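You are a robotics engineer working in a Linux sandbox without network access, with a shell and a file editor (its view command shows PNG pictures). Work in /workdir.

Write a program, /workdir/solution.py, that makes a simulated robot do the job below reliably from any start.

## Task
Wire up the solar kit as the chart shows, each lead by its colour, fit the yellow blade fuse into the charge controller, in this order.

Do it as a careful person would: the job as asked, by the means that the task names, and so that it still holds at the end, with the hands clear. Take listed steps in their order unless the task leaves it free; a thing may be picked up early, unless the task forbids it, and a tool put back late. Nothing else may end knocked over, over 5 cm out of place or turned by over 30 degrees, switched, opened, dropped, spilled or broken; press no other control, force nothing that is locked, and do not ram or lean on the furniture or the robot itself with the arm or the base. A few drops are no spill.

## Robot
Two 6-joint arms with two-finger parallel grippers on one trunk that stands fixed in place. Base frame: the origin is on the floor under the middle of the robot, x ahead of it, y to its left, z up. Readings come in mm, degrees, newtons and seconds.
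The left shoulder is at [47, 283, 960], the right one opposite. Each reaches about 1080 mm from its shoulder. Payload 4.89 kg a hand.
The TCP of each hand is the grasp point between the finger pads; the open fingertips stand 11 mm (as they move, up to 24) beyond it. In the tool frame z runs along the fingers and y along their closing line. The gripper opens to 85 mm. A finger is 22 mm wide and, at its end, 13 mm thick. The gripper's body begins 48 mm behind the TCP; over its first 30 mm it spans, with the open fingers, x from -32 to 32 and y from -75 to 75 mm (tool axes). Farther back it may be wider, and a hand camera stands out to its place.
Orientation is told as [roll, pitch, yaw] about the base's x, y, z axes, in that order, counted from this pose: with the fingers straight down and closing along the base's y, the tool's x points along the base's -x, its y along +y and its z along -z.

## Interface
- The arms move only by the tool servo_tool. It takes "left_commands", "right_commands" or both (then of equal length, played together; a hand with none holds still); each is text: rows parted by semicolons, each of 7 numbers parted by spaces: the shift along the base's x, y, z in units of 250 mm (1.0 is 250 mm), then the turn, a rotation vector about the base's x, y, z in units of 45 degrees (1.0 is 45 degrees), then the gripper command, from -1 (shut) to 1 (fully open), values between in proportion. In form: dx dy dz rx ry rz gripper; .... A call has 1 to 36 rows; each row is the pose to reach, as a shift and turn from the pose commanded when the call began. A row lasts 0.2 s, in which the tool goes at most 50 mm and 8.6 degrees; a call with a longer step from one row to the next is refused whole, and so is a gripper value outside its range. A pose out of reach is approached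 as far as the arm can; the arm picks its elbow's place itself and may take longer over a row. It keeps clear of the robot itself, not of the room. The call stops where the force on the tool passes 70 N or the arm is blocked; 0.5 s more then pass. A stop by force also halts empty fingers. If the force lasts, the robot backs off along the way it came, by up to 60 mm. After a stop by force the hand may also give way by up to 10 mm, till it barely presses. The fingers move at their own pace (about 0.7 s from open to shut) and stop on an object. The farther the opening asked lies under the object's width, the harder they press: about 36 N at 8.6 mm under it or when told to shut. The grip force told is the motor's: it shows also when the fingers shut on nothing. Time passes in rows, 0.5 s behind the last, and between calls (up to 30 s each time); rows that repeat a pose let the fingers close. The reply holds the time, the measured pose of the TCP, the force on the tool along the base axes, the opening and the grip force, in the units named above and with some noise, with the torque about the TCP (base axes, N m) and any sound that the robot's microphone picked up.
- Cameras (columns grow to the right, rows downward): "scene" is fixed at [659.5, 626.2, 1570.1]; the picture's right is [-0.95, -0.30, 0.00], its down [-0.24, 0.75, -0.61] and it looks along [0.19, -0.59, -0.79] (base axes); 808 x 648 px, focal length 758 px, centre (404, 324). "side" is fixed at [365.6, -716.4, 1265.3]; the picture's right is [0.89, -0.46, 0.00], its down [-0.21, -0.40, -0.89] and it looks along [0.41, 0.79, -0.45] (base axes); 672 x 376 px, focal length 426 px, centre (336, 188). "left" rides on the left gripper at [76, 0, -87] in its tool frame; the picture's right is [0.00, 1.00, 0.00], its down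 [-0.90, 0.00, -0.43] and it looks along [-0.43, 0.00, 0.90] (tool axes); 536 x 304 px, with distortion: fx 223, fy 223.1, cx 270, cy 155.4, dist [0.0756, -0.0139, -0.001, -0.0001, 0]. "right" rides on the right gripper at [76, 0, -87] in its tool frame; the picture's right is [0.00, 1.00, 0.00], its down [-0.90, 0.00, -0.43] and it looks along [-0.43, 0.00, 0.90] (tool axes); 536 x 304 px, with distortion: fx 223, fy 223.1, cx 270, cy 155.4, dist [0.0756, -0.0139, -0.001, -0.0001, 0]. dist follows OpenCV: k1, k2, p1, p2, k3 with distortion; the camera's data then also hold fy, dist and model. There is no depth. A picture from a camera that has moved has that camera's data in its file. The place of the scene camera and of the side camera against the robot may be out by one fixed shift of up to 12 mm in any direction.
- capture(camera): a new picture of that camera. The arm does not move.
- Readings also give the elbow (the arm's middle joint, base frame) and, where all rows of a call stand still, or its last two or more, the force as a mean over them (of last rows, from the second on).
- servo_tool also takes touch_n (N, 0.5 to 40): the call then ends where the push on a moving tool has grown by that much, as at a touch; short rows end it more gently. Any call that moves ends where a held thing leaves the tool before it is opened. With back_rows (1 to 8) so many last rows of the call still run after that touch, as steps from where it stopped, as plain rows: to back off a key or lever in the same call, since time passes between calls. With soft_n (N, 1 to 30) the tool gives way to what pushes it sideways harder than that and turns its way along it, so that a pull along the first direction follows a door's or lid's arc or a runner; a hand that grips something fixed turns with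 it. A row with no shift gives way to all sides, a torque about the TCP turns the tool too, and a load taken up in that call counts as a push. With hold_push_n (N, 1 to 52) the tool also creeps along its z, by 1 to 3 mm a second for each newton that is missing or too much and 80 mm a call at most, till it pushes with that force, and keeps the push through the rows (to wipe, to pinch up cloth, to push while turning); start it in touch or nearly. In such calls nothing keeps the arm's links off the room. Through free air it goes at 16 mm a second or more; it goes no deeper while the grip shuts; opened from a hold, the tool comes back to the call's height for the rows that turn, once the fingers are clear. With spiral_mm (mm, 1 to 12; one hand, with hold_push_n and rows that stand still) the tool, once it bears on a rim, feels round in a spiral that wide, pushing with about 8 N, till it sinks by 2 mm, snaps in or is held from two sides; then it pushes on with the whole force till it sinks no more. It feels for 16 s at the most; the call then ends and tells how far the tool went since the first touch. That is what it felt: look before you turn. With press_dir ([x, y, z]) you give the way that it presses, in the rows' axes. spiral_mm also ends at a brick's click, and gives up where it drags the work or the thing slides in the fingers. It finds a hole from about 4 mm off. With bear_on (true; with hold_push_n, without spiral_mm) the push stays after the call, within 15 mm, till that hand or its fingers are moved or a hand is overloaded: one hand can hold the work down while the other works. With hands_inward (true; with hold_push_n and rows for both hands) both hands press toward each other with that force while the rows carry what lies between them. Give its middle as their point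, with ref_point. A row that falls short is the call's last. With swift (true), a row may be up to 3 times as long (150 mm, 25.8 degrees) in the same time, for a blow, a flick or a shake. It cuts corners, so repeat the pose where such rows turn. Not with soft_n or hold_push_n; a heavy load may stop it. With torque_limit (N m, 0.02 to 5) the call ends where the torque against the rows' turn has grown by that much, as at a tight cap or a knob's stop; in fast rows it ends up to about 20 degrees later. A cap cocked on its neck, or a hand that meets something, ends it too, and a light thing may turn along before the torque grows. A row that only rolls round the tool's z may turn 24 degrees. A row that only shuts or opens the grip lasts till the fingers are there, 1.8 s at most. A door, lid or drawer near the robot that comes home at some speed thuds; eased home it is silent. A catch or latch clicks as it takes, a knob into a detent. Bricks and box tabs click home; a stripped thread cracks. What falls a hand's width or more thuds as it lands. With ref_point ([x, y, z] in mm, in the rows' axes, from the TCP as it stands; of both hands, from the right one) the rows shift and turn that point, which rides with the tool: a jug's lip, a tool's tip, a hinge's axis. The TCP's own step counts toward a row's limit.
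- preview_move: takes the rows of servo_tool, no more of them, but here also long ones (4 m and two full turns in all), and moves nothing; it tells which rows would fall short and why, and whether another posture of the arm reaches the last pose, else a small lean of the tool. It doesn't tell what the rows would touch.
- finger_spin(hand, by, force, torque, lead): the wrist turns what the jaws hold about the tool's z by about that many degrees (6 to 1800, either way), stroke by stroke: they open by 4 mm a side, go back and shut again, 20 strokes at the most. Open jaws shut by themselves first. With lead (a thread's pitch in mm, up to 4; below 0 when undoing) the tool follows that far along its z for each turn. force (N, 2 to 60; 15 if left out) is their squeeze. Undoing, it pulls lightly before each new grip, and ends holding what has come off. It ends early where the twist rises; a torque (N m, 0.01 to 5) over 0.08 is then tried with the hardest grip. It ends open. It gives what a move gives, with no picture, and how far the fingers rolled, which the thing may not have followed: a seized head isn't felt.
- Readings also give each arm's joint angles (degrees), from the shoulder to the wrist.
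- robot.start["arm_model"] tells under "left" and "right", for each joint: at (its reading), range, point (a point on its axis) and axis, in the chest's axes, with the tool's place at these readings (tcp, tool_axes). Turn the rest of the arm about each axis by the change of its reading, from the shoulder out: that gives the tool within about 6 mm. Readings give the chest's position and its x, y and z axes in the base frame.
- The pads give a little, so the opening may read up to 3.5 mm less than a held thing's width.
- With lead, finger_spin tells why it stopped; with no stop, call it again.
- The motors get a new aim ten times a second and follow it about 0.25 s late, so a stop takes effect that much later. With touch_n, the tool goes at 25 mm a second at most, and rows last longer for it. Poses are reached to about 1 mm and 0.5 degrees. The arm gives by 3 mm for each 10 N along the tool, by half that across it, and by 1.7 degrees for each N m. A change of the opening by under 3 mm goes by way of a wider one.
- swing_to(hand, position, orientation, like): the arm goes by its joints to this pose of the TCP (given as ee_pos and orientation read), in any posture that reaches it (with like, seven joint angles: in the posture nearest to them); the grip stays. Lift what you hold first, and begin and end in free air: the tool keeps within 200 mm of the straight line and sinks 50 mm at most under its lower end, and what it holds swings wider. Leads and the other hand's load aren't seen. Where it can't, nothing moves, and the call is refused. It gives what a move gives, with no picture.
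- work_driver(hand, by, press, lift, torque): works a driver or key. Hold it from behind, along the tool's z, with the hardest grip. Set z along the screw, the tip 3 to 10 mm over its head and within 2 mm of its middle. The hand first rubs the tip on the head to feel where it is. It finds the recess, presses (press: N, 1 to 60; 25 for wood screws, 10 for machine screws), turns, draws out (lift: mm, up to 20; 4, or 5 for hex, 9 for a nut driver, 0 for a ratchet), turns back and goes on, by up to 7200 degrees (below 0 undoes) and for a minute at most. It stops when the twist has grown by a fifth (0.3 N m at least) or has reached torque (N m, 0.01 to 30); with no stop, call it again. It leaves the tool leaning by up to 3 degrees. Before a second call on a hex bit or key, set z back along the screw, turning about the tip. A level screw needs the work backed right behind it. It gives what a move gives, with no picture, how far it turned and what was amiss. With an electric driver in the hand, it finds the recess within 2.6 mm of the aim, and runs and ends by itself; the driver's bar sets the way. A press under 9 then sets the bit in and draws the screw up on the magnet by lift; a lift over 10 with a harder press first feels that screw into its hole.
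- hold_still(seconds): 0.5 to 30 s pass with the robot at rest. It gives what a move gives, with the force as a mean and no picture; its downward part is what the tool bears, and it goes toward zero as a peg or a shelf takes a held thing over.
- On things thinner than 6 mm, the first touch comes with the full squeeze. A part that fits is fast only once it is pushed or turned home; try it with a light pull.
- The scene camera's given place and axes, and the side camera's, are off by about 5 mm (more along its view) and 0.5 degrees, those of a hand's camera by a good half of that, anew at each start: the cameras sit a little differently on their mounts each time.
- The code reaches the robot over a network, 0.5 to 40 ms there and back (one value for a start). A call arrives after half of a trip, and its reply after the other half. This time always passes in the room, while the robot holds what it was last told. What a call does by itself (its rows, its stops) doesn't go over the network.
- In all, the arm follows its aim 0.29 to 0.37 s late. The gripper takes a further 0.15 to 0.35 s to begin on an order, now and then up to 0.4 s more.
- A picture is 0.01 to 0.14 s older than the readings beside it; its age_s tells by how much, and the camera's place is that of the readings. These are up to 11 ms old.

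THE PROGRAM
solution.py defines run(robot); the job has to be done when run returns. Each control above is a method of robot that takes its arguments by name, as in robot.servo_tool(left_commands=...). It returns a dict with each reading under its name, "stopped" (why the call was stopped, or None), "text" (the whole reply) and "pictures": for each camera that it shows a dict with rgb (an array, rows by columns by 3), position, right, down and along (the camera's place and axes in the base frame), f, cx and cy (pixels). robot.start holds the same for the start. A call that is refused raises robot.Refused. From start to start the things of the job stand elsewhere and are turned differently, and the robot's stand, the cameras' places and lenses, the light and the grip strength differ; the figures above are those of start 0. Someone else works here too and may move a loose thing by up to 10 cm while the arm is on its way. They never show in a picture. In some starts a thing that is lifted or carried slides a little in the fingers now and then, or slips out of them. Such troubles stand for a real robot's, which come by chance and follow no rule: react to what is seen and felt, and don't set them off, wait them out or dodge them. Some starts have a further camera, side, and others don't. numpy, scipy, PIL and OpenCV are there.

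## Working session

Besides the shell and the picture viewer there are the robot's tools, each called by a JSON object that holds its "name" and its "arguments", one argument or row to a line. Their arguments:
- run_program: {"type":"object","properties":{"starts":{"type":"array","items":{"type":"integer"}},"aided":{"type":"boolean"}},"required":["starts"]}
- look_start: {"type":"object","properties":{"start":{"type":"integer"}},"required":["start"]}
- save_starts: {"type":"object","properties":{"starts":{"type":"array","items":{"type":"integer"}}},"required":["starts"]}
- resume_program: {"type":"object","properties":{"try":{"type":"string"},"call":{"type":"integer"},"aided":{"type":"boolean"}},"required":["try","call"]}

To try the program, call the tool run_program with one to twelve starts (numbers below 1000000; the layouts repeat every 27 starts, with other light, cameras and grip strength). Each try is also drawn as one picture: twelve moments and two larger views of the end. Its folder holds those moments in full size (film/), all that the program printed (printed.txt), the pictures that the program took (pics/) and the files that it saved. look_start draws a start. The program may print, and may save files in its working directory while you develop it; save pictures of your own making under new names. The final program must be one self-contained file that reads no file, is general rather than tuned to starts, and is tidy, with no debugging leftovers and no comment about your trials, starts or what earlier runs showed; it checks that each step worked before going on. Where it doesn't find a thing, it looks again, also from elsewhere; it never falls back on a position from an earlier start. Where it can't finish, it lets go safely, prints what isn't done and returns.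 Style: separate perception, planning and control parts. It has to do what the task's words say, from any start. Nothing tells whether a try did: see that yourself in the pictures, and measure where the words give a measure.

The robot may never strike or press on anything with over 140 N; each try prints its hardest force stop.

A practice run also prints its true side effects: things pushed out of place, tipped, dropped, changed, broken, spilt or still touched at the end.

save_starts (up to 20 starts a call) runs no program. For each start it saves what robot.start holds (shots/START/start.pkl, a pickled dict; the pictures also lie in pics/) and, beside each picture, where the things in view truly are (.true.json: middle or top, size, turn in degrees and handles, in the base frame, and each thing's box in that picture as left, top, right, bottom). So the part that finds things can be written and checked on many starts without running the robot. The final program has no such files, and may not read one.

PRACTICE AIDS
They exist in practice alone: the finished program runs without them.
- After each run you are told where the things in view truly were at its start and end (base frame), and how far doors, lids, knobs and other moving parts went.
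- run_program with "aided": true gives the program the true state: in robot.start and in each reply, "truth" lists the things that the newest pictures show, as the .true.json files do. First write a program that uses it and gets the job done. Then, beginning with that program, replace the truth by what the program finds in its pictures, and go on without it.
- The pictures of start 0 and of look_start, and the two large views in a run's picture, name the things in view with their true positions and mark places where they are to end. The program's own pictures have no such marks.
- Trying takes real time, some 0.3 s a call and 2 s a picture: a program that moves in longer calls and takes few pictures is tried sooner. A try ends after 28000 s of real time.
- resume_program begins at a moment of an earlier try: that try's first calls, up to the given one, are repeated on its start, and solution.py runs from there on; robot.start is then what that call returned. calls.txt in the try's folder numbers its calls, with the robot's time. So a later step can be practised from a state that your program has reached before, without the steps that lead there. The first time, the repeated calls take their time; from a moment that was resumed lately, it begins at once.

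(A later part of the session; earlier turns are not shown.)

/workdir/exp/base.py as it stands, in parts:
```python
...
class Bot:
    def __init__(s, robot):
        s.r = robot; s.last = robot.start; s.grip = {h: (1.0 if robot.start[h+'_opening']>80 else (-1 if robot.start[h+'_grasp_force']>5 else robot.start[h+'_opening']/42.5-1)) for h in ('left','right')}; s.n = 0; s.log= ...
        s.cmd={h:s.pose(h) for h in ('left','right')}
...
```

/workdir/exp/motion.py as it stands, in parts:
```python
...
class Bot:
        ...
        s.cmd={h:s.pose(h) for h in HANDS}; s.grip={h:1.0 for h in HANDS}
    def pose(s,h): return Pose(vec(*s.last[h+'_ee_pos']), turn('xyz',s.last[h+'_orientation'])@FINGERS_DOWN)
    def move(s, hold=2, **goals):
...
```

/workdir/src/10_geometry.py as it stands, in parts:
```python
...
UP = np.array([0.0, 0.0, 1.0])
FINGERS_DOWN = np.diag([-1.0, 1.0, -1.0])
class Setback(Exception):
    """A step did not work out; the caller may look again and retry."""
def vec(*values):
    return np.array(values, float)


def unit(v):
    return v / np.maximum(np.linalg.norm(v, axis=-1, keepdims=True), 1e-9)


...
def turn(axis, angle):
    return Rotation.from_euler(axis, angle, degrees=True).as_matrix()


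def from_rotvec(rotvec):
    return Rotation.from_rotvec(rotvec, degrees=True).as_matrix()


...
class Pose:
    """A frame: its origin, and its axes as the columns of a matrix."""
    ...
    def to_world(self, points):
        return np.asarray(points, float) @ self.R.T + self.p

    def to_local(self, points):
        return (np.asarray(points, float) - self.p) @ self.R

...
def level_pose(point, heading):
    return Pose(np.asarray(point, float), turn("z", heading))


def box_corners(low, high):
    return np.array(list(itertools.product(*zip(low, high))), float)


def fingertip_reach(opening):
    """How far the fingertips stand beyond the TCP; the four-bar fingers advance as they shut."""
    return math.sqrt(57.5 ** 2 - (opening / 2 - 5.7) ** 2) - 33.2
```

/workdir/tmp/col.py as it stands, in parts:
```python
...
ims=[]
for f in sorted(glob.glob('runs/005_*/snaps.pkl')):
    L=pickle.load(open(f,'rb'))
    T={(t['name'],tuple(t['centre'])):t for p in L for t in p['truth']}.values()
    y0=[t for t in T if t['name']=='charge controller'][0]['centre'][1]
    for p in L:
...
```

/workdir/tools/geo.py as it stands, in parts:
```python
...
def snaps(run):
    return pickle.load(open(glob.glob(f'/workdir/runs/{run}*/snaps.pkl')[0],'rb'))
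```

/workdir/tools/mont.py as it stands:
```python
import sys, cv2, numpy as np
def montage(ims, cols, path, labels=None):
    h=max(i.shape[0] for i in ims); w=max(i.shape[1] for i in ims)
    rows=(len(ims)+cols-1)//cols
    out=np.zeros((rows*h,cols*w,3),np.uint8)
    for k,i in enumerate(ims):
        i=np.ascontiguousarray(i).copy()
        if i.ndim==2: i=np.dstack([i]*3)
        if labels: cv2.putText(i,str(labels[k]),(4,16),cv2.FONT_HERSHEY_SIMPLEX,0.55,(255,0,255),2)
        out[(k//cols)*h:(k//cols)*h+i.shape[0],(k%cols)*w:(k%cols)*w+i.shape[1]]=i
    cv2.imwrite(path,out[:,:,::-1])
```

View /workdir/tmp/a.png

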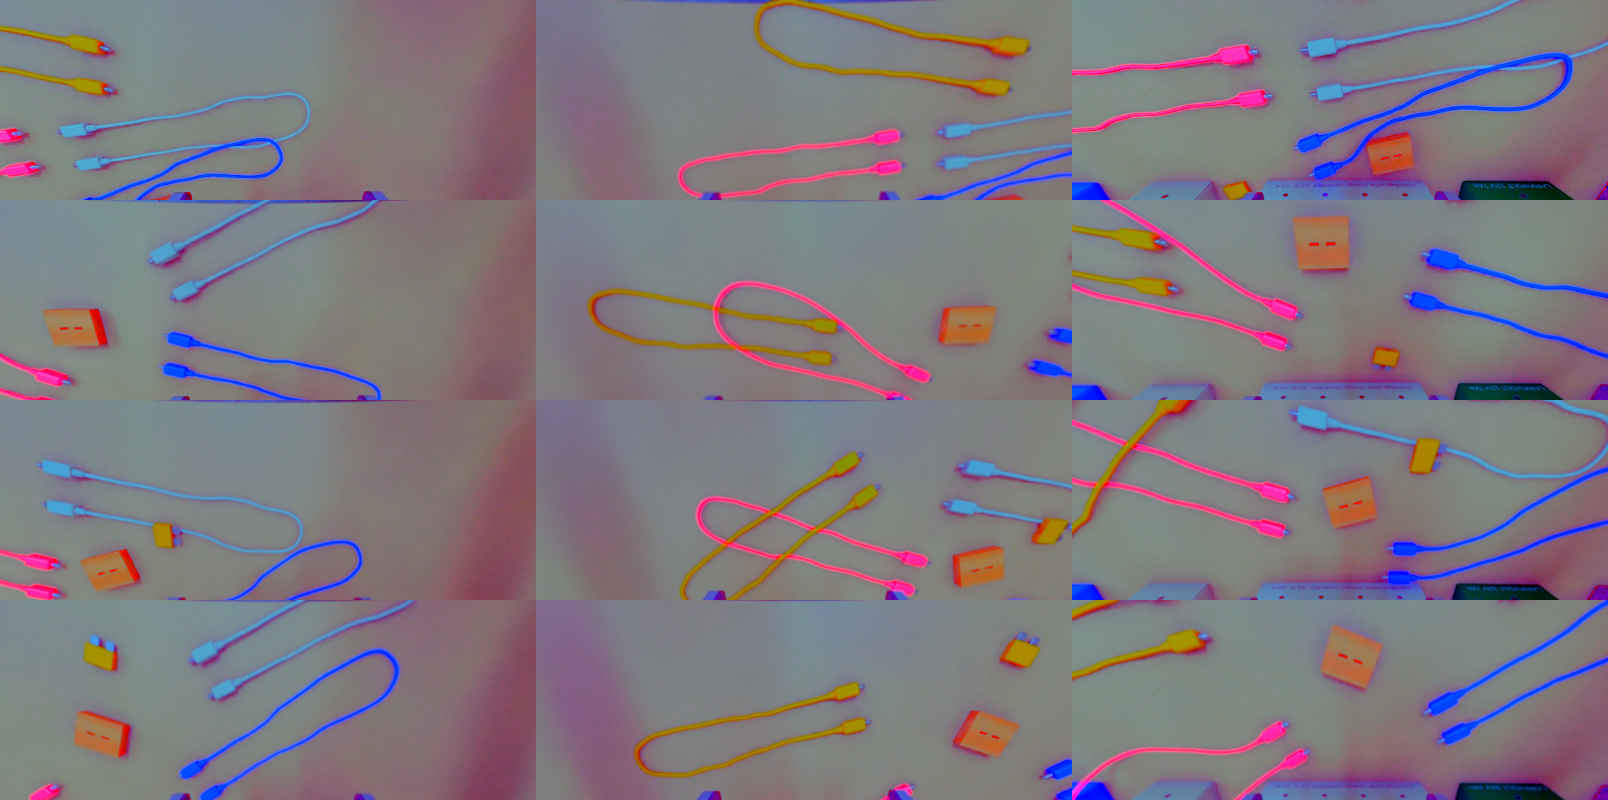

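```bash
cd /workdir; cat > src/20_kit.py <<'EOF'

# --- What is known of the kit and of the hands: sizes, never places -------------------

PORTS = ("battery", "panel", "fan", "lamp")      # as labelled on chart and controller, left to right
PORT_OFFSETS = (75.0, 25.0, -25.0, -75.0)        # of the controller's sockets, from its middle
COLOURS = ("red", "yellow", "blue", "white")
BENCH_HEIGHT = 740.0                             # only aims the first looks; it is then measured
SOCKET_HEIGHT = 36.0
CASE_HEIGHT = 62.0
LEAD_LENGTH = 540.0

# Boxes (low corner, high corner). The origin is on the table under the middle of the device's
# front; x runs into the device. The first box of each is its case.
DEVICE_BOXES = {
    "controller": [((0, -110, 0), (122, 110, CASE_HEIGHT)), ((42, -17, 0), (58, 17, 78))],
    "battery": [((0, -55, 0), (162, 55, 128)), ((25, -8, 0), (135, 8, 162))],
    "panel": [((0, -45, 0), (100, 45, CASE_HEIGHT)), ((18, -82, 62), (70, 82, 135)),
              ((60, -82, 100), (130, 82, 195)), ((120, -82, 160), (205, 82, 265))],
    "fan": [((0, -50, 0), (135, 50, CASE_HEIGHT)), ((42, -88, 70), (130, 88, 250))],
    "lamp": [((0, -40, 0), (80, 40, CASE_HEIGHT)), ((20, -20, 0), (60, 20, 115)),
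             ((8, -32, 110), (72, 32, 188))],
}
BACKDROP_BOX = ((165, -700, 0), (450, 700, 280))  # the chart stands somewhere in here
HOLDER_TOP = vec(50.0, 0.0, 78.0)

PLUG_WIDTH = 14.0       # a plug's origin is the middle of its body; x points to its tip
PLUG_NOSE = 14.5
PLUG_TIP = 24.0
FUSE_WIDTH = 29.0       # the fuse's origin is the middle of its body; x points along its blades
FUSE_LENGTH = 19.0
FUSE_THICKNESS = 9.0
BLADE_LENGTH = 11.0
REST_SIZE = (44.0, 52.0, 16.0)

CAMERA_IN_TOOL = vec(76.0, 0.0, -87.0)
CLEAR_SIGHT = unit(vec(-0.28, 0.0, 0.96))        # tool axes: from the camera past the fingertips


def rounded_box(size, radius):
    """Points whose hull is a box with chamfered edges."""
    half = np.array(size) / 2
    return np.vstack([box_corners(-(half - inset), half - inset) for inset in radius * (1 - np.eye(3))])


def rod(start, end, radius):
    """Points whose hull is a round rod along x."""
    angles = np.radians(np.arange(0, 360, 45))
    return np.array([(x, radius * math.cos(a), radius * math.sin(a)) for x in (start, end) for a in angles])


SHAPES = {
    "plug": [rounded_box((28.0, PLUG_WIDTH, PLUG_WIDTH), 1.3), rod(-24.0, -14.0, 3.7), rod(-32.0, -24.0, 2.2)],
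    "fuse": [rounded_box((FUSE_LENGTH, FUSE_WIDTH, FUSE_THICKNESS), 0.2)],
    "rest": [rounded_box(REST_SIZE, 1.0)],
}
HALF_HEIGHT = {"plug": PLUG_WIDTH / 2, "fuse": FUSE_THICKNESS / 2, "rest": REST_SIZE[2] / 2}
BARREL = rod(14.0, PLUG_TIP, 3.0)
BLADES = [box_corners((FUSE_LENGTH / 2 + 1, y - 3.5, -0.4), (FUSE_LENGTH / 2 + BLADE_LENGTH - 1, y + 3.5, 0.4))
          for y in (-7.7, 7.7)]


def finger_boxes(opening):
    """Boxes in the tool frame that hold the fingers and their links."""
    inner, tip = opening / 2, fingertip_reach(opening)
    one_side = [((-11, inner, tip - 40), (11, inner + 13, tip)),
                ((-20, inner - 1, tip - 75), (20, inner + 22, tip - 36)),
                ((-14, inner + 15, tip - 80), (14, inner + 42, tip - 38)),
                ((-14, 30, -95), (14, 70, tip - 62))]
    mirrored = [((lo[0], -hi[1], lo[2]), (hi[0], -lo[1], hi[2])) for lo, hi in one_side]
    return np.array(one_side + mirrored, float)


@dataclass
class Kit:
    """Where the fixed parts stand. frame is the controller's; the devices stand in line with it."""
    frame: Pose
    sockets: dict = field(default_factory=dict)   # (device, port) -> middle of the socket's mouth
    seated: dict = field(default_factory=dict)    # (device, port) -> colour of the plug in it
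    table_front: float = -300.0                   # x of the table's near edge in frame

    @property
    def table(self):
        return self.frame.p[2]

    def device_boxes(self):
        """The devices' boxes in frame."""
        boxes = list(DEVICE_BOXES["controller"]) + [BACKDROP_BOX]
        for (device, _), mouth in self.sockets.items():
            if device != "controller":
                foot = self.frame.to_local(mouth) * vec(1, 1, 0)
                boxes += [np.add(box, foot) for box in DEVICE_BOXES[device]]
        return np.array(boxes, float)

    def plug_boxes(self):
        """The seated plugs' boxes in frame, each with the stiff first stretch of its lead."""
        boxes = []
        for socket in self.seated:
            mouth = self.frame.to_local(self.sockets[socket])
            boxes += [(mouth + (-30, -8, -8), mouth + (0, 8, 8)), (mouth + (-48, -4, -5), mouth + (0, 4, 4))]
        return np.array(boxes, float).reshape(-1, 2, 3)

    def seat(self, socket):
        """The pose of a plug that is home in the socket."""
        return Pose(self.sockets[socket] - PLUG_NOSE * self.frame.R[:, 0], self.frame.R)

EOF
cat > src/30_view.py <<'EOF'

# ======================================================================================
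# Perception
# ======================================================================================

def ramp(x, low, high):
    return np.clip((x - low) / (high - low), 0.0, 1.0)


def disc(diameter):
    return cv2.getStructuringElement(cv2.MORPH_ELLIPSE, (int(diameter) | 1,) * 2)


def first_hit(origin, rays, boxes):
    """Distance along each ray to the nearest of the boxes; infinite where it misses them all."""
    inverse = (1.0 / np.where(np.abs(rays) < 1e-6, 1e-6, rays)).astype(np.float32)
    nearest = np.full(rays.shape[:-1], np.inf, np.float32)
    for low, high in (boxes - origin).astype(np.float32):
        a, b = low * inverse, high * inverse
        near, far = np.minimum(a, b), np.maximum(a, b)
        enter = np.maximum(np.maximum(near[..., 0], near[..., 1]), near[..., 2])
        leave = np.minimum(np.minimum(far[..., 0], far[..., 1]), far[..., 2])
        nearest = np.where((enter <= leave) & (leave > 0), np.minimum(nearest, enter), nearest)
    return nearest


def grown(boxes, margin):
    return boxes + np.array([[-margin], [margin]])


class Camera:
    """A hand camera: its lens, how it really sits on its mount, and how the table looks to it."""

    def __init__(self, picture):
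        self.focal = vec(picture["f"], picture.get("fy", picture["f"]))
        self.centre = vec(picture["cx"], picture["cy"])
        self.dist = np.array(picture.get("dist", np.zeros(5)), float)
        self.mount = Pose(np.zeros(3), np.eye(3))
        self.table_tint = None
        height, width = picture["rgb"].shape[:2]
        pixels = np.dstack(np.meshgrid(np.arange(width), np.arange(height))).reshape(-1, 1, 2)
        flat = cv2.undistortPoints((pixels - self.centre) / self.focal, np.eye(3), self.dist)
        self.rays = unit(np.dstack([flat.reshape(height, width, 2), np.ones((height, width))]))

    def project(self, points):
        """Pixels of points given in the camera's frame; far outside the picture if out of sight."""
        depth = np.maximum(points[..., 2], 1e-3)
        x, y = points[..., 0] / depth, points[..., 1] / depth
        r2 = x * x + y * y
        k1, k2, p1, p2, k3 = self.dist
        gain = 1 + r2 * (k1 + r2 * (k2 + r2 * k3))
        bent = np.stack([x * gain + 2 * p1 * x * y + p2 * (r2 + 2 * x * x),
                         y * gain + p1 * (r2 + 2 * y * y) + 2 * p2 * x * y], -1)
        return np.where(r2[..., None] < 2.5, bent * self.focal + self.centre, -1e4)


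class View:
    """One picture with its colour layers. Tints are log colour ratios, less those of the table."""

    def __init__(self, camera, picture, tool, opening):
        self.camera, self.tool = camera, tool
        axes = np.column_stack([picture["right"], picture["down"], picture["along"]])
        self.told = Pose(np.array(picture["position"], float), Rotation.from_matrix(axes).as_matrix())
        self.rays = camera.rays @ self.pose.R.T
        self.fingers = np.isfinite(first_hit(tool.to_local(self.pose.p), self.rays @ tool.R,
                                             grown(finger_boxes(opening), 1.0)))
        logs = np.log(picture["rgb"].astype(np.float32) + 6.0)
        self.bright = logs[..., 1]
        tint = cv2.GaussianBlur(np.dstack([logs[..., 0] - self.bright, logs[..., 2] - self.bright]), (0, 0), 0.7)
        if camera.table_tint is None:
            camera.table_tint = self._commonest_warm_tint(tint)
        tint -= camera.table_tint
        self.warm, self.cool = tint[..., 0], tint[..., 1]
        self.bare = (np.abs(self.warm) < 0.04) & (np.abs(self.cool) < 0.08) & ~self.fingers & (self.bright > 3.9)
        self.light = self.bright - self._table_brightness()
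        self.layers = self._colour_layers()
        self._depths = {}

    @property
    def pose(self):
        return self.told @ self.camera.mount

    def _commonest_warm_tint(self, tint):
        """The table is the largest bright, warm-coloured surface in sight."""
        values = tint[~self.fingers & (self.bright > 4.2) & (tint[..., 0] - tint[..., 1] > 0.25)]
        middle = np.median(values, axis=0)
        for radius in (0.15, 0.08, 0.05):
            middle = np.median(values[np.linalg.norm(values - middle, axis=1) < radius], axis=0)
        return middle

    def _table_brightness(self):
        """How bright the bare table is around each pixel, shadows included."""
        weight = self.bare.astype(np.float32)
        overall = float(np.median(self.bright[self.bare])) if self.bare.any() else 4.9
        total = cv2.blur(self.bright * weight, (41, 41)) + 0.01 * overall
        return total / (cv2.blur(weight, (41, 41)) + 0.01)

    def _colour_layers(self):
        """For each colour, how far each pixel belongs to it (0 to 1)."""
        warm, cool, light = self.warm, self.cool, self.light
        red = ramp(warm + 0.5 * np.minimum(cool, 0), 0.22, 0.5)
        blue = ramp(np.minimum(cool, 0.6 * cool - 0.7 * warm), 0.27, 0.47)
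        yellow = ramp(-cool + 0.4 * np.minimum(light, 0), 0.25, 0.5) * ramp(warm, -0.25, -0.12) * (1 - red)
        vivid = cv2.dilate(np.maximum(red, blue), disc(5))
        grey = ramp(0.9 * cool - 0.45 * warm, 0.06, 0.15) * (1 - vivid)
        wood = ramp(0.55 * warm - 0.85 * cool, 0.05, 0.11) * ramp(warm, 0.02, 0.05)
        wood *= 1 - cv2.dilate(np.maximum(red, yellow), disc(5))
        return {"red": red, "blue": blue, "yellow": yellow, "grey": grey, "wood": wood,
                "white": grey * ramp(light, -0.45, -0.15),
                "green": ramp(-warm - np.maximum(cool, 0), 0.15, 0.35),
                "black": ramp(-light, 0.55, 0.85) * (np.abs(warm) < 0.25)}

    def project(self, points):
        return self.camera.project(self.pose.to_local(points))

    def sample(self, image, points, outside=0.0):
        pixels = self.project(points).astype(np.float32)
        return cv2.remap(np.asarray(image, np.float32), pixels[..., 0], pixels[..., 1], cv2.INTER_LINEAR,
                         borderMode=cv2.BORDER_CONSTANT, borderValue=outside)

    def ray(self, pixel):
        return self.rays[int(round(pixel[1])), int(round(pixel[0]))]

    def depth_to(self, frame, boxes):
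        """For each pixel, the distance to the nearest of the boxes, which are given in frame."""
        key = (frame.p.tobytes(), boxes.tobytes())
        if key not in self._depths:
            self._depths[key] = first_hit(frame.to_local(self.pose.p), self.rays @ frame.R, boxes)
        return self._depths[key]


class Sheet:
    """A rectangular grid of points on a plane, onto which a view can be laid."""

    def __init__(self, centre, across, down, size, pitch):
        self.centre, self.across, self.down, self.pitch = np.asarray(centre, float), across, down, pitch
        self.shape = (int(size[1] / pitch) | 1, int(size[0] / pitch) | 1)
        self.middle = (vec(*self.shape[::-1]) - 1) / 2
        self.points = self.at(np.dstack(np.meshgrid(np.arange(self.shape[1]), np.arange(self.shape[0]))))

    @classmethod
    def facing(cls, eye, centre, size, pitch):
        along = unit(centre - eye)
        across = unit(np.cross(along, vec(0.31, 0.95, 0.05) if abs(along[2]) > 0.6 else UP))
        return cls(centre, across, np.cross(along, across), (size, size), pitch)

    def at(self, cells):
        offsets = (np.asarray(cells, float) - self.middle) * self.pitch
        return self.centre + offsets[..., :1] * self.across + offsets[..., 1:] * self.down

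    def cells(self, points):
        offsets = points - self.centre
        return np.stack([offsets @ self.across, offsets @ self.down], -1) / self.pitch + self.middle

    def outline(self, eye, hulls, fine=3):
        """The share of each cell that convex bodies cover, as seen from the eye."""
        normal = np.cross(self.across, self.down)
        canvas = np.zeros((self.shape[0] * fine, self.shape[1] * fine), np.uint8)
        for hull in hulls:
            rays = hull - eye
            cells = self.cells(eye + rays * ((self.centre - eye) @ normal / (rays @ normal))[:, None])
            corners = np.round(((cells + 0.5) * fine - 0.5) * 16).astype(np.int32)
            cv2.fillConvexPoly(canvas, cv2.convexHull(corners), 255, cv2.LINE_8, 4)
        return cv2.resize(canvas, self.shape[::-1], interpolation=cv2.INTER_AREA).astype(np.float32) / 255

EOF
cat > src/32_find_kit.py <<'EOF'

# --- The fixed parts ------------------------------------------------------------------

def find_holder(view):
    """Rough place of the fuse holder, the one solid black block on a white top; None if unseen."""
    around = cv2.dilate(view.bright, disc(31))
    dark = cv2.morphologyEx((view.bright < around - 1.0).astype(np.uint8), cv2.MORPH_OPEN, disc(5))
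    pale = (view.layers["grey"] > 0.3) & (view.bright > around - 0.6)
    count, labels, stats, middles = cv2.connectedComponentsWithStats(dark)
    best, best_share = None, 0.75
    for label in range(1, count):
        ray = view.ray(middles[label])
        if ray[2] > -0.2:
            continue
        reach = (BENCH_HEIGHT + HOLDER_TOP[2] - 8 - view.pose.p[2]) / ray[2]
        area = stats[label, cv2.CC_STAT_AREA] * (reach / view.camera.focal[0]) ** 2
        blob = (labels == label).astype(np.uint8)
        ring = cv2.dilate(blob, disc(13)) > cv2.dilate(blob, disc(7))
        if 350 < area < 2200 and pale[ring].mean() > best_share:
            best, best_share = view.pose.p + reach * ray, pale[ring].mean()
    return best


def face_sheet(frame, centre, size, pitch):
    return Sheet(centre, frame.R[:, 1], UP, size, pitch)


def hole_contrast(view, sheet):
    """At each cell, how much darker a socket-sized disc is than the dimmest part of its rim."""
    image = view.sample(np.where(view.fingers, np.nan, view.bright), sheet.points, np.nan)
    blind = cv2.dilate(np.isnan(image).astype(np.uint8), disc(11 / sheet.pitch)) > 0
    image = np.nan_to_num(image)
    reach = int(5.0 / sheet.pitch)
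    x, y = np.meshgrid(*[np.arange(-reach, reach + 1) * sheet.pitch] * 2)
    radius, angle = np.hypot(x, y), np.arctan2(y, x)

    def mean_over(weights):
        return cv2.filter2D(image, -1, (weights / weights.sum()).astype(np.float32))

    core = mean_over(ramp(radius, 3.2, 2.2))
    rim = np.exp(-((radius - 4.0) / 0.6) ** 2)
    dimmest = np.min([mean_over(rim * np.maximum(np.cos(angle - a), 0) ** 2)
                      for a in np.radians(np.arange(0, 360, 45))], axis=0)
    return np.where(blind, 0, mean_over(rim) - core), np.where(blind, 0, dimmest - core)


def find_hole(view, frame, guess, slack):
    """The pixel of the socket within slack (sideways, up) of the guess; None if there is none."""
    sheet = face_sheet(frame, guess, (2 * slack[0] + 12, 2 * slack[1] + 12), 0.25)
    contrast, roundness = hole_contrast(view, sheet)
    inner = (slice(24, -24), slice(24, -24))
    row, column = np.add(np.unravel_index(np.argmax(roundness[inner]), roundness[inner].shape), 24)
    if roundness[row, column] < 0.07:
        return None
    window = contrast[row - 8:row + 9, column - 8:column + 9]
    weight = np.maximum(window - 0.7 * window.max(), 0)
    offset = np.array(ndimage.center_of_mass(weight))[::-1] - 8
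    return view.project(sheet.at(vec(column, row) + offset))


def port_mouths(frame):
    return frame.to_world([(0.0, offset, SOCKET_HEIGHT) for offset in PORT_OFFSETS])


def find_controller(view, guess):
    """The controller's frame from its row of four evenly spaced sockets; None if they are unseen."""
    sheet = face_sheet(guess, guess.to_world((0, 0, SOCKET_HEIGHT)), (300, 130), 0.5)
    roundness = hole_contrast(view, sheet)[1]
    peaks = np.argwhere((roundness == cv2.dilate(roundness, disc(15))) & (roundness > 0.12))
    strength = roundness[tuple(peaks.T)]
    cells = peaks[:, ::-1].astype(float)
    best, best_strength = None, 0.0
    for left, right in itertools.permutations(cells, 2):
        span = (left - right) * sheet.pitch
        if 115 < span[0] < 195 and abs(span[1]) < 25:
            gaps = np.linalg.norm(np.linspace(left, right, 4)[:, None] - cells, axis=2) * sheet.pitch
            members = gaps.argmin(axis=1)
            if gaps.min(axis=1).max() < 3.0 and strength[members].min() > best_strength:
                best, best_strength = cells[members], strength[members].min()
    if best is None:
        return None
    pixels = view.project(sheet.at(best))
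    fit = least_squares(lambda v: (view.project(port_mouths(level_pose(v[:3], v[3]))) - pixels).ravel(),
                        np.r_[guess.p, guess.heading])
    return level_pose(fit.x[:3], fit.x[3])


def calibrate(views, frame):
    """Fit the controller's frame and the cameras' mounts to the sockets as seen from many sides."""
    cameras = list({id(view.camera): view.camera for view in views}.values())
    sightings = []
    for view in views:
        for index, mouth in enumerate(port_mouths(frame)):
            pixel = find_hole(view, frame, mouth, (12, 9))
            if pixel is not None:
                sightings.append((view, index, pixel))

    def apply(values):
        for camera, error in zip(cameras, values[4:].reshape(-1, 6)):
            camera.mount = Pose(error[:3], from_rotvec(error[3:]))
        return level_pose(values[:3], values[3])

    def misses(values):
        mouths = port_mouths(apply(values))
        return np.array([view.project(mouths[index]) - pixel for view, index, pixel in sightings])

    def residuals(values):
        return np.r_[misses(values).ravel() / 0.2, (values[4:].reshape(-1, 6) / (3, 3, 3, 0.3, 0.3, 0.3)).ravel()]

    if len(sightings) < 2 * len(views):
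        raise Setback("too few of the controller's sockets are in sight")
    start = np.r_[frame.p, frame.heading, np.zeros(6 * len(cameras))]
    rough = least_squares(residuals, start, loss="soft_l1", f_scale=2.0)
    fit = least_squares(residuals, rough.x, loss="cauchy", f_scale=3.0)
    if np.median(np.linalg.norm(misses(fit.x), axis=1)) > 0.8:
        raise Setback("the views of the controller disagree")
    return apply(fit.x)


def find_device(views, frame, device):
    """Rough place of a device's socket, from the colour of its foot in the row; None if unseen."""
    layer = {"battery": "green", "panel": "black", "fan": "blue", "lamp": "grey"}[device]
    sheet = face_sheet(frame, frame.to_world((0, 0, 9)), (1400, 10), 2.0)
    total = weight = 0.0
    for view in views:
        slant = unit(sheet.points - view.pose.p) @ frame.R[:, 0]
        seen = view.sample(~view.fingers, sheet.points) * np.maximum(slant, 0) ** 4
        total = total + (view.sample(view.layers[layer], sheet.points) * seen).mean(axis=0)
        weight = weight + seen.mean(axis=0)
    share = total / np.maximum(weight, 1e-3)
    offsets = (np.arange(len(share)) - sheet.middle[0]) * sheet.pitch
    half = DEVICE_BOXES[device][0][1][1]
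    cells = int(half / sheet.pitch)
    window = np.r_[np.full(8, -0.5 / 16), np.full(2 * cells + 1, 1 / (2 * cells + 1)), np.full(8, -0.5 / 16)]
    score = np.convolve(share, window, "same")
    score[np.abs(offsets) < DEVICE_BOXES["controller"][0][1][1] + half] = 0
    if score.max() < 0.2:
        return None
    return frame.to_world((0, offsets[score.argmax()], SOCKET_HEIGHT))


def locate_socket(views, frame, guess):
    """The socket's mouth from views of it; None unless two of them agree."""
    found = [(view, find_hole(view, frame, guess, (22, 5))) for view in views]
    found = [(view, pixel) for view, pixel in found if pixel is not None]
    for size in range(len(found), 1, -1):
        for group in itertools.combinations(found, size):
            fit = least_squares(
                lambda p, group=group: np.r_[np.ravel([view.project(p) - pixel for view, pixel in group]) / 0.4,
                                             frame.to_local(p)[0] / 1.5], guess)
            if np.abs(fit.fun).max() < 3.0:
                return fit.x
    return None


def find_table_front(views, frame):
    """x of the table's near edge in frame: where the bare table ends, or else where sight of it does."""
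    sheet = Sheet(frame.to_world((-300, 0, 0)), frame.R[:, 0], frame.R[:, 1], (400, 900), 2.0)
    bare = sum(view.sample(view.bare, sheet.points).sum(axis=0) for view in views)
    seen = sum(view.sample(~view.fingers, sheet.points).sum(axis=0) for view in views)
    columns = np.flatnonzero((seen > 30) & (bare > 0.5 * seen))
    return frame.to_local(sheet.points[0, columns[0]])[0] if len(columns) else None


def read_chart(view, frame):
    """The lead colour that the chart gives each port; None if its four bars are not all in sight."""
    lean = unit(frame.R[:, 0] * 0.55 + UP * 0.83)
    sheet = Sheet(frame.to_world((260, 0, 110)), -frame.R[:, 1], lean, (700, 260), 1.5)
    paper = view.sample(view.layers["grey"] * (view.light > -0.5), sheet.points) > 0.4
    bars = {}
    for colour in ("red", "yellow", "blue"):
        mask = (view.sample(view.layers[colour], sheet.points) > 0.3).astype(np.uint8)
        count, labels = cv2.connectedComponents(mask)
        for label in range(1, count):
            blob = (labels == label).astype(np.uint8)
            cells = np.argwhere(blob)[:, ::-1]
            ring = cv2.dilate(blob, disc(15)) > cv2.dilate(blob, disc(9))
            length = np.ptp(cells[:, 1])
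            if length * sheet.pitch > 35 and len(cells) < 14 * length and paper[ring].mean() > 0.55:
                if length > bars.get(colour, (0,))[0]:
                    ends = [cells[np.abs(cells[:, 1] - row) <= 2].mean(axis=0)
                            for row in (cells[:, 1].min(), cells[:, 1].max())]
                    bars[colour] = (length, np.array(ends))
    if len(bars) < 3:
        return None
    order = sorted(bars, key=lambda colour: bars[colour][1][:, 0].mean())
    ends = np.array([bars[colour][1] for colour in order])
    gaps = np.diff(ends[:, :, 0].mean(axis=1))
    if gaps.max() > 1.55 * gaps.min():
        order.insert(1 + int(gaps.argmax()), "white")
        return dict(zip(PORTS, order))
    # The white bar hardly shows on the paper, so look for the black dots at its ends.
    bright = view.sample(view.bright, sheet.points)
    dots = cv2.morphologyEx(bright, cv2.MORPH_BLACKHAT, disc(17))
    dots = cv2.dilate(cv2.erode(dots, disc(5)) * (view.sample(view.fingers, sheet.points, 1.0) < 0.1), disc(17))
    marks = [ndimage.map_coordinates(dots, (2 * ends[outer] - ends[1]).T[::-1], order=1).min() for outer in (0, 2)]
    if max(marks) < 0.3 or max(marks) < 2 * min(marks):
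        return None
    order.insert(3 * int(np.argmax(marks)), "white")
    return dict(zip(PORTS, order))

EOF
cat > src/34_find_things.py <<'EOF'

# --- The loose things -----------------------------------------------------------------

@dataclass
class Thing:
    """A loose thing as seen. match is the overlap of its modelled outline with its colour (0 to 1)."""
    kind: str
    colour: str
    pose: Pose
    match: float
    trust: float = 1.0


def hidden_pixels(view, kit, colour, distance):
    """Pixels that tell nothing of a thing of this colour that lies at this distance."""
    hidden = view.fingers | (view.depth_to(kit.frame, grown(kit.plug_boxes(), 2.0)) < distance)
    devices = view.depth_to(kit.frame, grown(kit.device_boxes(), 2.0))
    if colour in ("red", "yellow"):
        return hidden | (devices < distance - 12)
    return hidden | np.isfinite(devices)


class Patch:
    """The surroundings of one thing in one view, to which the thing's outline is fitted."""

    def __init__(self, view, kit, kind, colour, centre):
        self.view, self.kind, self.eye = view, kind, view.pose.p
        distance = float(np.linalg.norm(centre - self.eye))
        self.sheet = Sheet.facing(self.eye, centre, 110 if kind == "rest" else 90, max(0.7, distance / 260))
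        points = self.sheet.points
        self.colour = view.sample(view.layers[colour], points)
        others = np.max([view.layers[other] for other in COLOURS if other != colour], axis=0)
        self.known = 1 - view.sample(hidden_pixels(view, kit, colour, distance), points, 1.0)
        self.weight = self.known * (1 - 0.9 * view.sample(others, points))

    def outline(self, pose, hulls=None):
        return self.sheet.outline(self.eye, [pose.to_world(hull) for hull in hulls or SHAPES[self.kind]])

    def misfit(self, pose):
        """Falls as the outline covers more of the colour and less of anything else; in mm squared."""
        return float((self.weight * self.outline(pose) * (1 - 2 * self.colour)).sum()) * self.sheet.pitch ** 2

    def match(self, pose):
        """(overlap of outline and colour near the thing, share of the outline that is in sight)"""
        outline = self.outline(pose)
        near = cv2.dilate(outline, disc(9 / self.sheet.pitch)) * self.weight
        union = (near * np.maximum(outline, self.colour)).sum()
        overlap = (near * np.minimum(outline, self.colour)).sum() / max(union, 1e-6)
        return float(overlap), float((outline * self.weight).sum() / max(outline.sum(), 1e-6))

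    def share(self, image, pose, hulls):
        """Mean of a layer of the view over the visible outline of the hulls."""
        outline = self.outline(pose, hulls) * self.known * (1 - self.colour)
        return float((outline * self.view.sample(image, self.sheet.points)).sum() / (outline.sum() + 5.0))


def descend(cost, start, steps):
    """A local minimum of cost near start; steps are the sizes of the first moves."""
    simplex = np.vstack([start, start + np.diag(steps)])
    result = minimize(cost, start, method="Nelder-Mead",
                      options={"initial_simplex": simplex, "xatol": 0.15, "fatol": 0.5, "maxfev": 50 * len(start)})
    return result.x, result.fun


def fit_lying(view, kit, kind, colour, point):
    """The thing of this kind that best explains the colour around a point on a level surface."""
    patch = Patch(view, kit, kind, colour, point)

    def cost(values):
        return patch.misfit(level_pose((values[0], values[1], point[2]), values[2]))

    headings = sorted(range(0, 180, 15), key=lambda h: min(cost((*point[:2], h)), cost((*point[:2], h + 180))))
    starts = [headings[0], next(h for h in headings if 40 < abs(h - headings[0]) < 140)]
    if kind == "plug":
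        starts += [h + 180 for h in starts]
    values, _ = min((descend(cost, vec(*point[:2], h), vec(3, 3, 10)) for h in starts), key=lambda fit: fit[1])
    pose = level_pose((values[0], values[1], point[2]), values[2])
    if kind == "fuse":
        pose = max((pose, level_pose(pose.p, pose.heading + 180)), key=lambda p: blade_evidence(patch, p))
    match, in_sight = patch.match(pose)
    sight = pose.p - view.pose.p
    return Thing(kind, colour, pose, match, in_sight ** 2 * -unit(sight)[2] * 300 / np.linalg.norm(sight))


def blade_evidence(patch, pose):
    """How much the places of the fuse's blades look like bare metal rather than like their surroundings."""
    view = patch.view
    aside = [blade + vec(0, 15.0 * np.sign(blade[0, 1]), 0) for blade in BLADES]
    layers = ((view.layers["grey"], 1.0), (view.bright, -0.5))
    return sum(gain * (patch.share(image - image.mean(), pose, BLADES) - patch.share(image - image.mean(), pose, aside))
               for image, gain in layers)


def identify(view, kit, colour, point):
    """The thing of this colour at a point of a level surface; yellow may be a plug or the fuse."""
    kinds = {"wood": ("rest",), "yellow": ("plug", "fuse")}.get(colour, ("plug",))
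    fits = []
    for kind in kinds:
        sight = point + 7.0 * UP - view.pose.p
        centre = view.pose.p + sight * (1 + (HALF_HEIGHT[kind] - 7.0) / sight[2])
        fits.append(fit_lying(view, kit, kind, colour, centre))
    return max(fits, key=lambda thing: thing.match)


def find_things(view, kit, colours, centre, size):
    """The things of these colours that lie in a level rectangle (along and across the kit's x)."""
    sheet = Sheet(centre + 7.0 * UP, kit.frame.R[:, 0], kit.frame.R[:, 1], size, 1.25)
    sight = sheet.points - view.pose.p
    distance = np.linalg.norm(sight, axis=2)
    searched = (distance < 560) & (-sight[..., 2] > 0.42 * distance)
    searched &= kit.frame.to_local(sheet.points)[..., 0] > kit.table_front - 4
    things = []
    for colour in colours:
        devices = view.depth_to(kit.frame, grown(kit.device_boxes(), 2.0))
        in_sight = view.sample(np.minimum(devices, 1e4), sheet.points) > distance - 12
        known = ~hidden_pixels(view, kit, colour, 0.0) & np.isinf(view.depth_to(kit.frame, grown(kit.plug_boxes(), 3.0)))
        mask = (view.sample(view.layers[colour] * known, sheet.points) > 0.5) & searched & in_sight
        if colour == "wood":
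            mask = cv2.morphologyEx(mask.astype(np.uint8), cv2.MORPH_CLOSE, disc(9))
        thickness = cv2.distanceTransform(mask.astype(np.uint8), cv2.DIST_L2, 5) * sheet.pitch
        bulk = cv2.GaussianBlur(thickness, (0, 0), 3.0)
        for _ in range(6):
            row, column = np.unravel_index(bulk.argmax(), bulk.shape)
            if bulk[row, column] < (9.0 if colour == "wood" else 2.7):
                break
            thing = identify(view, kit, colour, sheet.points[row, column] - 7.0 * UP)
            if thing.match > 0.62:
                things.append(thing)
            cv2.circle(bulk, (int(column), int(row)), 45 if colour == "wood" else 13, 0, -1)
    return distinct(things, 10.0)


def merit(thing):
    return (thing.match - 0.6) * min(thing.trust, 1.0)


def distinct(things, spacing):
    """Of things of one colour that lie closer together than spacing, keep the best seen."""
    kept = []
    for thing in sorted(things, key=merit, reverse=True):
        if all(other.colour != thing.colour or np.linalg.norm(other.pose.p - thing.pose.p) > spacing for other in kept):
            kept.append(thing)
    return kept

EOF
cat > tools/off.py <<'EOF'
"""offline helpers: load the src parts as one namespace"""
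import glob, pickle, sys, time
sys.path.insert(0,'/workdir/tools')
from mont import montage
for _f in sorted(glob.glob('/workdir/src/*.py')): exec(compile(open(_f).read(),_f,'exec'))
def mkview(p,cams):
    h=p['cam']; st=p['state']
    if h not in cams: cams[h]=Camera(p)
    v=View(cams[h],p,Pose(vec(*st[h+'_ee_pos']),turn('xyz',st[h+'_orientation'])@FINGERS_DOWN),st[h+'_opening'])
    v.rgb=p['rgb']; v.name=p.get('name'); return v
def draw(v,things=(),s=1.5,im=None):
    im=cv2.resize(v.rgb if im is None else im,None,fx=s,fy=s,interpolation=cv2.INTER_CUBIC)
    for t in things:
        for hull in SHAPES[t.kind]+(BLADES if t.kind=='fuse' else []):
            uv=v.project(t.pose.to_world(hull))
            if uv.min()<-999: continue
            cv2.polylines(im,[cv2.convexHull(((uv+.5)*s-.5).round().astype('i4'))],True,(0,255,0),1)
        u=(v.project(t.pose.p)*s).astype(int); cv2.putText(im,'%s%.2f'%(t.kind[0],t.match),(int(u[0])+10,int(u[1])-12),0,0.4,(0,0,0),1)
    return im
EOF
cat > tmp/t1.py <<'EOF'
exec(open('/workdir/tools/off.py').read())
np.set_printoptions(precision=1,suppress=True,linewidth=170)
ims=[]
for f in sorted(glob.glob('runs/005_*/snaps.pkl')):
    L=pickle.load(open(f,'rb')); cams={}
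    t0=time.time(); V=[mkview(p,cams) for p in L]; t1=time.time()
    T=list({(t['name'],tuple(t['centre'])):t for p in L for t in p['truth']}.values())
    y0=[t for t in T if t['name']=='charge controller'][0]['centre'][1]
    N=lambda n:[v for v in V if v.name==n]
    H=[find_holder(v) for v in N('over')]
    g=level_pose([h for h in H if h is not None][0]-HOLDER_TOP+vec(0,0,8),0)
    fr=find_controller(N('ctl')[0],g)
    print(f[5:16],y0,H,fr.p,round(fr.heading,1),'t',round((t1-t0)/9,2))
    fr=level_pose([880,y0,740],0); kit=Kit(fr)
    out=[]
    for d in PORTS:
        q=find_device(N('over'),fr,d)
        hs=[(v,find_hole(v,fr,q,(22,5))) for v in N('dev')]
        s=[(v.pose.p+v.ray(px)*(880-v.pose.p[0])/v.ray(px)[0]) for v,px in hs if px is not None]
        out.append((d,round(q[1]-y0),[x[1:]-[y0,0] for x in s])); kit.sockets[d,d]=s[0]
    print('   ',out, find_table_front(N('table'),fr), [(lambda c:c and ''.join(x[0] for x in c.values()))(read_chart(v,fr)) for v in N('chart')+N('over')])
    t0=time.time(); al=[]
    for v in N('over')+N('table')+N('mid'):
        th=find_things(v,kit,COLOURS+('wood',),fr.to_world((-100,0,0)),(460,1200)); al+=th
        if v.name!='over' and ('t0' in f or 't16' in f or 't21' in f): ims.append(draw(v,th,1.25))
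    al=distinct(al,14); r=[]
    for t in al:
        c=[x for x in T if t.kind in x['name'].split()[-1] and (t.kind!='plug' or t.colour in x['name'])]
        e=min(np.linalg.norm(np.subtract(x['centre'],t.pose.p)[:2]) for x in c) if c else -1
        r.append('%s%s %.2f/%.1f e%.0f'%(t.colour[0],t.kind[0],t.match,t.trust,e))
    print('   ',round(time.time()-t0,1),sorted(r))
montage(ims,3,'tmp/a.png')
EOF
python3 tmp/t1.py
```

```text
005_start0/ 50.0 [array([925.1,  45.5, 810. ]), array([926.4,  50.6, 810. ])] [878.1  48.4 738.8] 0.4 t 0.11
    [('battery', 210, [array([212.4, 774.5])]), ('panel', 378, [array([384.2, 773. ])]), ('fan', -378, [array([-379.4,  776.8])]), ('lamp', -226, [array([-223. ,  775.4])])] -310.0 [None, None, None]
    11.2 ['bp 0.87/0.9 e2', 'bp 0.88/0.7 e2', 'rp 0.82/0.7 e4', 'rp 0.91/0.5 e4', 'wp 0.87/0.9 e4', 'wp 0.90/0.9 e2', 'wr 0.94/1.2 e2', 'yf 0.88/0.5 e2', 'yp 0.88/1.0 e3', 'yp 0.89/1.0 e4']
005_start12 0.0 [array([926.2,  -2.6, 810. ]), array([928.1,   4.7, 810. ])] [874.8   0.6 740.6] 0.0 t 0.1
    [('battery', 214, [array([212.9, 772.1])]), ('panel', 386, [array([388.7, 772.2])]), ('fan', -376, [array([-377.2,  776.8])]), ('lamp', -222, [array([-219.5,  776.2])])] -312.0 [None, None, None]
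    9.4 ['bp 0.87/0.8 e4', 'bp 0.87/0.9 e3', 'rp 0.90/0.6 e3', 'rp 0.91/0.6 e5', 'wp 0.80/1.0 e4', 'wp 0.84/1.0 e3', 'wr 0.95/1.1 e2', 'yf 0.93/0.9 e3', 'yp 0.87/0.9 e1', 'yp 0.91/1.0 e0']
005_start16 0.0 [array([926.5,  -0.7, 810. ]), array([925.4,  -4.5, 810. ])] [873.6   2.5 741.2] 0.4 t 0.08
    [('battery', 218, [array([214.2, 772.7])]), ('panel', 390, [array([392. , 771.3])]), ('fan', -376, [array([-377.8,  775. ])]), ('lamp', -222, [array([-225.4,  775.1])])] -308.0 [None, None, None]
    14.0 ['bp 0.88/0.9 e4', 'bp 0.91/0.8 e4', 'rp 0.88/0.9 e3', 'rp 0.90/1.0 e3', 'wp 0.89/1.1 e4', 'wp 0.89/1.2 e5', 'wr 0.87/0.9 e5', 'yf 0.89/0.6 e7', 'yp 0.83/0.7 e5', 'yp 0.87/0.7 e7']
005_start19 200.0 [array([921.8, 198.8, 810. ]), array([922.7, 196.9, 810. ])] [879.7 200.7 737.2] -0.1 t 0.12
    [('battery', 210, [array([214.7, 772.7])]), ('panel', 376, [array([385.6, 773.7])]), ('fan', -376, [array([-377.2,  772.9])]), ('lamp', -224, [array([-221.3,  772.1])])] -310.0 ['rybw', None, None]
    13.7 ['bp 0.86/0.8 e3', 'bp 0.89/0.7 e3', 'rp 0.85/0.9 e1', 'rp 0.86/0.8 e1', 'wp 0.86/1.0 e3', 'wp 0.87/0.9 e3', 'wr 0.91/1.2 e1', 'yf 0.92/0.7 e6', 'yp 0.86/0.9 e3', 'yp 0.88/0.9 e3']
005_start2/ -50.0 [array([925.2, -53.7, 810. ]), array([927.5, -45.9, 810. ])] [879.3 -48.3 740.5] 0.1 t 0.11
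    [('battery', 212, [array([212.2, 774.7])]), ('panel', 382, [array([384.6, 773.2])]), ('fan', -372, [array([-373.7,  775.5])]), ('lamp', 212, [array([212.2, 774.7])])] -308.0 ['rybw', None, None]
    14.3 ['bp 0.84/0.9 e3', 'bp 0.90/0.6 e4', 'rp 0.86/0.9 e2', 'rp 0.87/0.8 e3', 'wp 0.65/0.5 e395', 'wp 0.72/0.3 e473', 'wp 0.77/0.9 e4', 'wp 0.84/0.9 e4', 'wr 0.93/1.1 e2', 'yf 0.89/0.7 e10', 'yp 0.87/0.9 e2', 'yp 0.89/1.0 e2']
005_start20 0.0 [array([933.5,  -5.5, 810. ]), array([926.4,  -3.1, 810. ])] [877.8  -0.2 741.8] 0.7 t 0.13
    [('battery', 212, [array([213.9, 777.3])]), ('panel', 384, [array([386.5, 775.9])]), ('fan', -378, [array([-377.7,  774.6])]), ('lamp', -222, [array([-221.4,  775.8])])] -310.0 [None, None, None]
    13.0 ['bp 0.87/1.0 e3', 'bp 0.90/1.0 e3', 'rp 0.87/1.0 e2', 'rp 0.88/0.9 e2', 'wp 0.81/0.9 e3', 'wp 0.87/0.9 e2', 'wr 0.92/1.2 e1', 'yf 0.95/0.9 e4', 'yp 0.86/0.9 e3', 'yp 0.88/1.0 e3']
005_start21 -100.0 [array([ 925.5, -104.1,  810. ]), array([ 925. , -101.9,  810. ])] [ 874.  -103.8  743.1] 0.0 t 0.11
    [('battery', 210, [array([210.8, 773.2])]), ('panel', 380, [array([381. , 772.5])]), ('fan', -382, [array([-381.8,  774.9])]), ('lamp', 222, [array([210.8, 773.2])])] -310.0 [None, None, None]
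    13.3 ['bp 0.85/0.7 e2', 'bp 0.91/0.6 e3', 'rp 0.87/1.0 e5', 'rp 0.88/0.9 e5', 'wp 0.63/0.5 e469', 'wp 0.64/0.5 e440', 'wp 0.65/0.5 e453', 'wp 0.72/0.3 e526', 'wp 0.80/1.0 e5', 'wp 0.84/1.0 e5', 'wr 0.90/1.2 e4', 'yf 0.93/0.9 e5', 'yp 0.82/0.9 e4', 'yp 0.90/1.0 e3']
005_start25 0.0 [array([930.9,  -8.3, 810. ]), array([922.7,  -4.7, 810. ])] [878.9  -1.1 742.4] -0.1 t 0.08
    [('battery', 208, [array([212.9, 777.3])]), ('panel', 380, [array([384.3, 777.4])]), ('fan', -376, [array([-376.8,  773. ])]), ('lamp', -222, [array([-221.9,  772.6])])] -308.0 [None, None, None]
    9.7 ['bp 0.86/0.9 e4', 'bp 0.88/0.2 e4', 'rp 0.87/0.9 e4', 'rp 0.87/1.0 e3', 'wp 0.80/0.7 e3', 'wp 0.80/1.1 e1', 'wr 0.93/1.1 e2', 'yf 0.95/1.0 e4', 'yp 0.86/1.0 e4', 'yp 0.87/1.0 e3']
005_start7/ -100.0 [array([ 931.4, -101.4,  810. ]), array([ 920.5, -101. ,  810. ])] [882.3 -99.4 735.8] -0.0 t 0.1
    [('battery', 212, [array([218., 776.])]), ('panel', 384, [array([386.2, 774.6])]), ('fan', -372, [array([-373.9,  773.7])]), ('lamp', -222, [array([-221. ,  773.2])])] -308.0 [None, None, 'rybw']
    8.6 ['bp 0.81/0.8 e3', 'bp 0.84/0.9 e2', 'rp 0.85/0.8 e5', 'rp 0.86/0.9 e4', 'wp 0.83/0.9 e1', 'wp 0.84/1.0 e2', 'wr 0.97/1.0 e2', 'yf 0.94/1.1 e5', 'yp 0.84/0.9 e2', 'yp 0.87/1.0 e1']
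005_start8/ 0.0 [array([930. ,  -1.4, 810. ]), array([924.7,  -0. , 810. ])] [880.6   1.6 740.1] 0.1 t 0.09
    [('battery', 212, [array([216.6, 776.7])]), ('panel', 384, [array([386.5, 777. ])]), ('fan', -380, [array([-377.5,  773.2])]), ('lamp', -218, [array([-219.4,  772.6])])] -310.0 [None, None, None]
    9.0 ['bp 0.85/0.9 e4', 'bp 0.87/0.8 e4', 'rp 0.86/0.8 e4', 'rp 0.86/0.9 e3', 'wp 0.82/1.0 e0', 'wp 0.84/1.0 e2', 'wr 0.91/1.2 e4', 'yf 0.92/0.6 e3', 'yp 0.89/1.0 e3', 'yp 0.89/1.0 e3']
```

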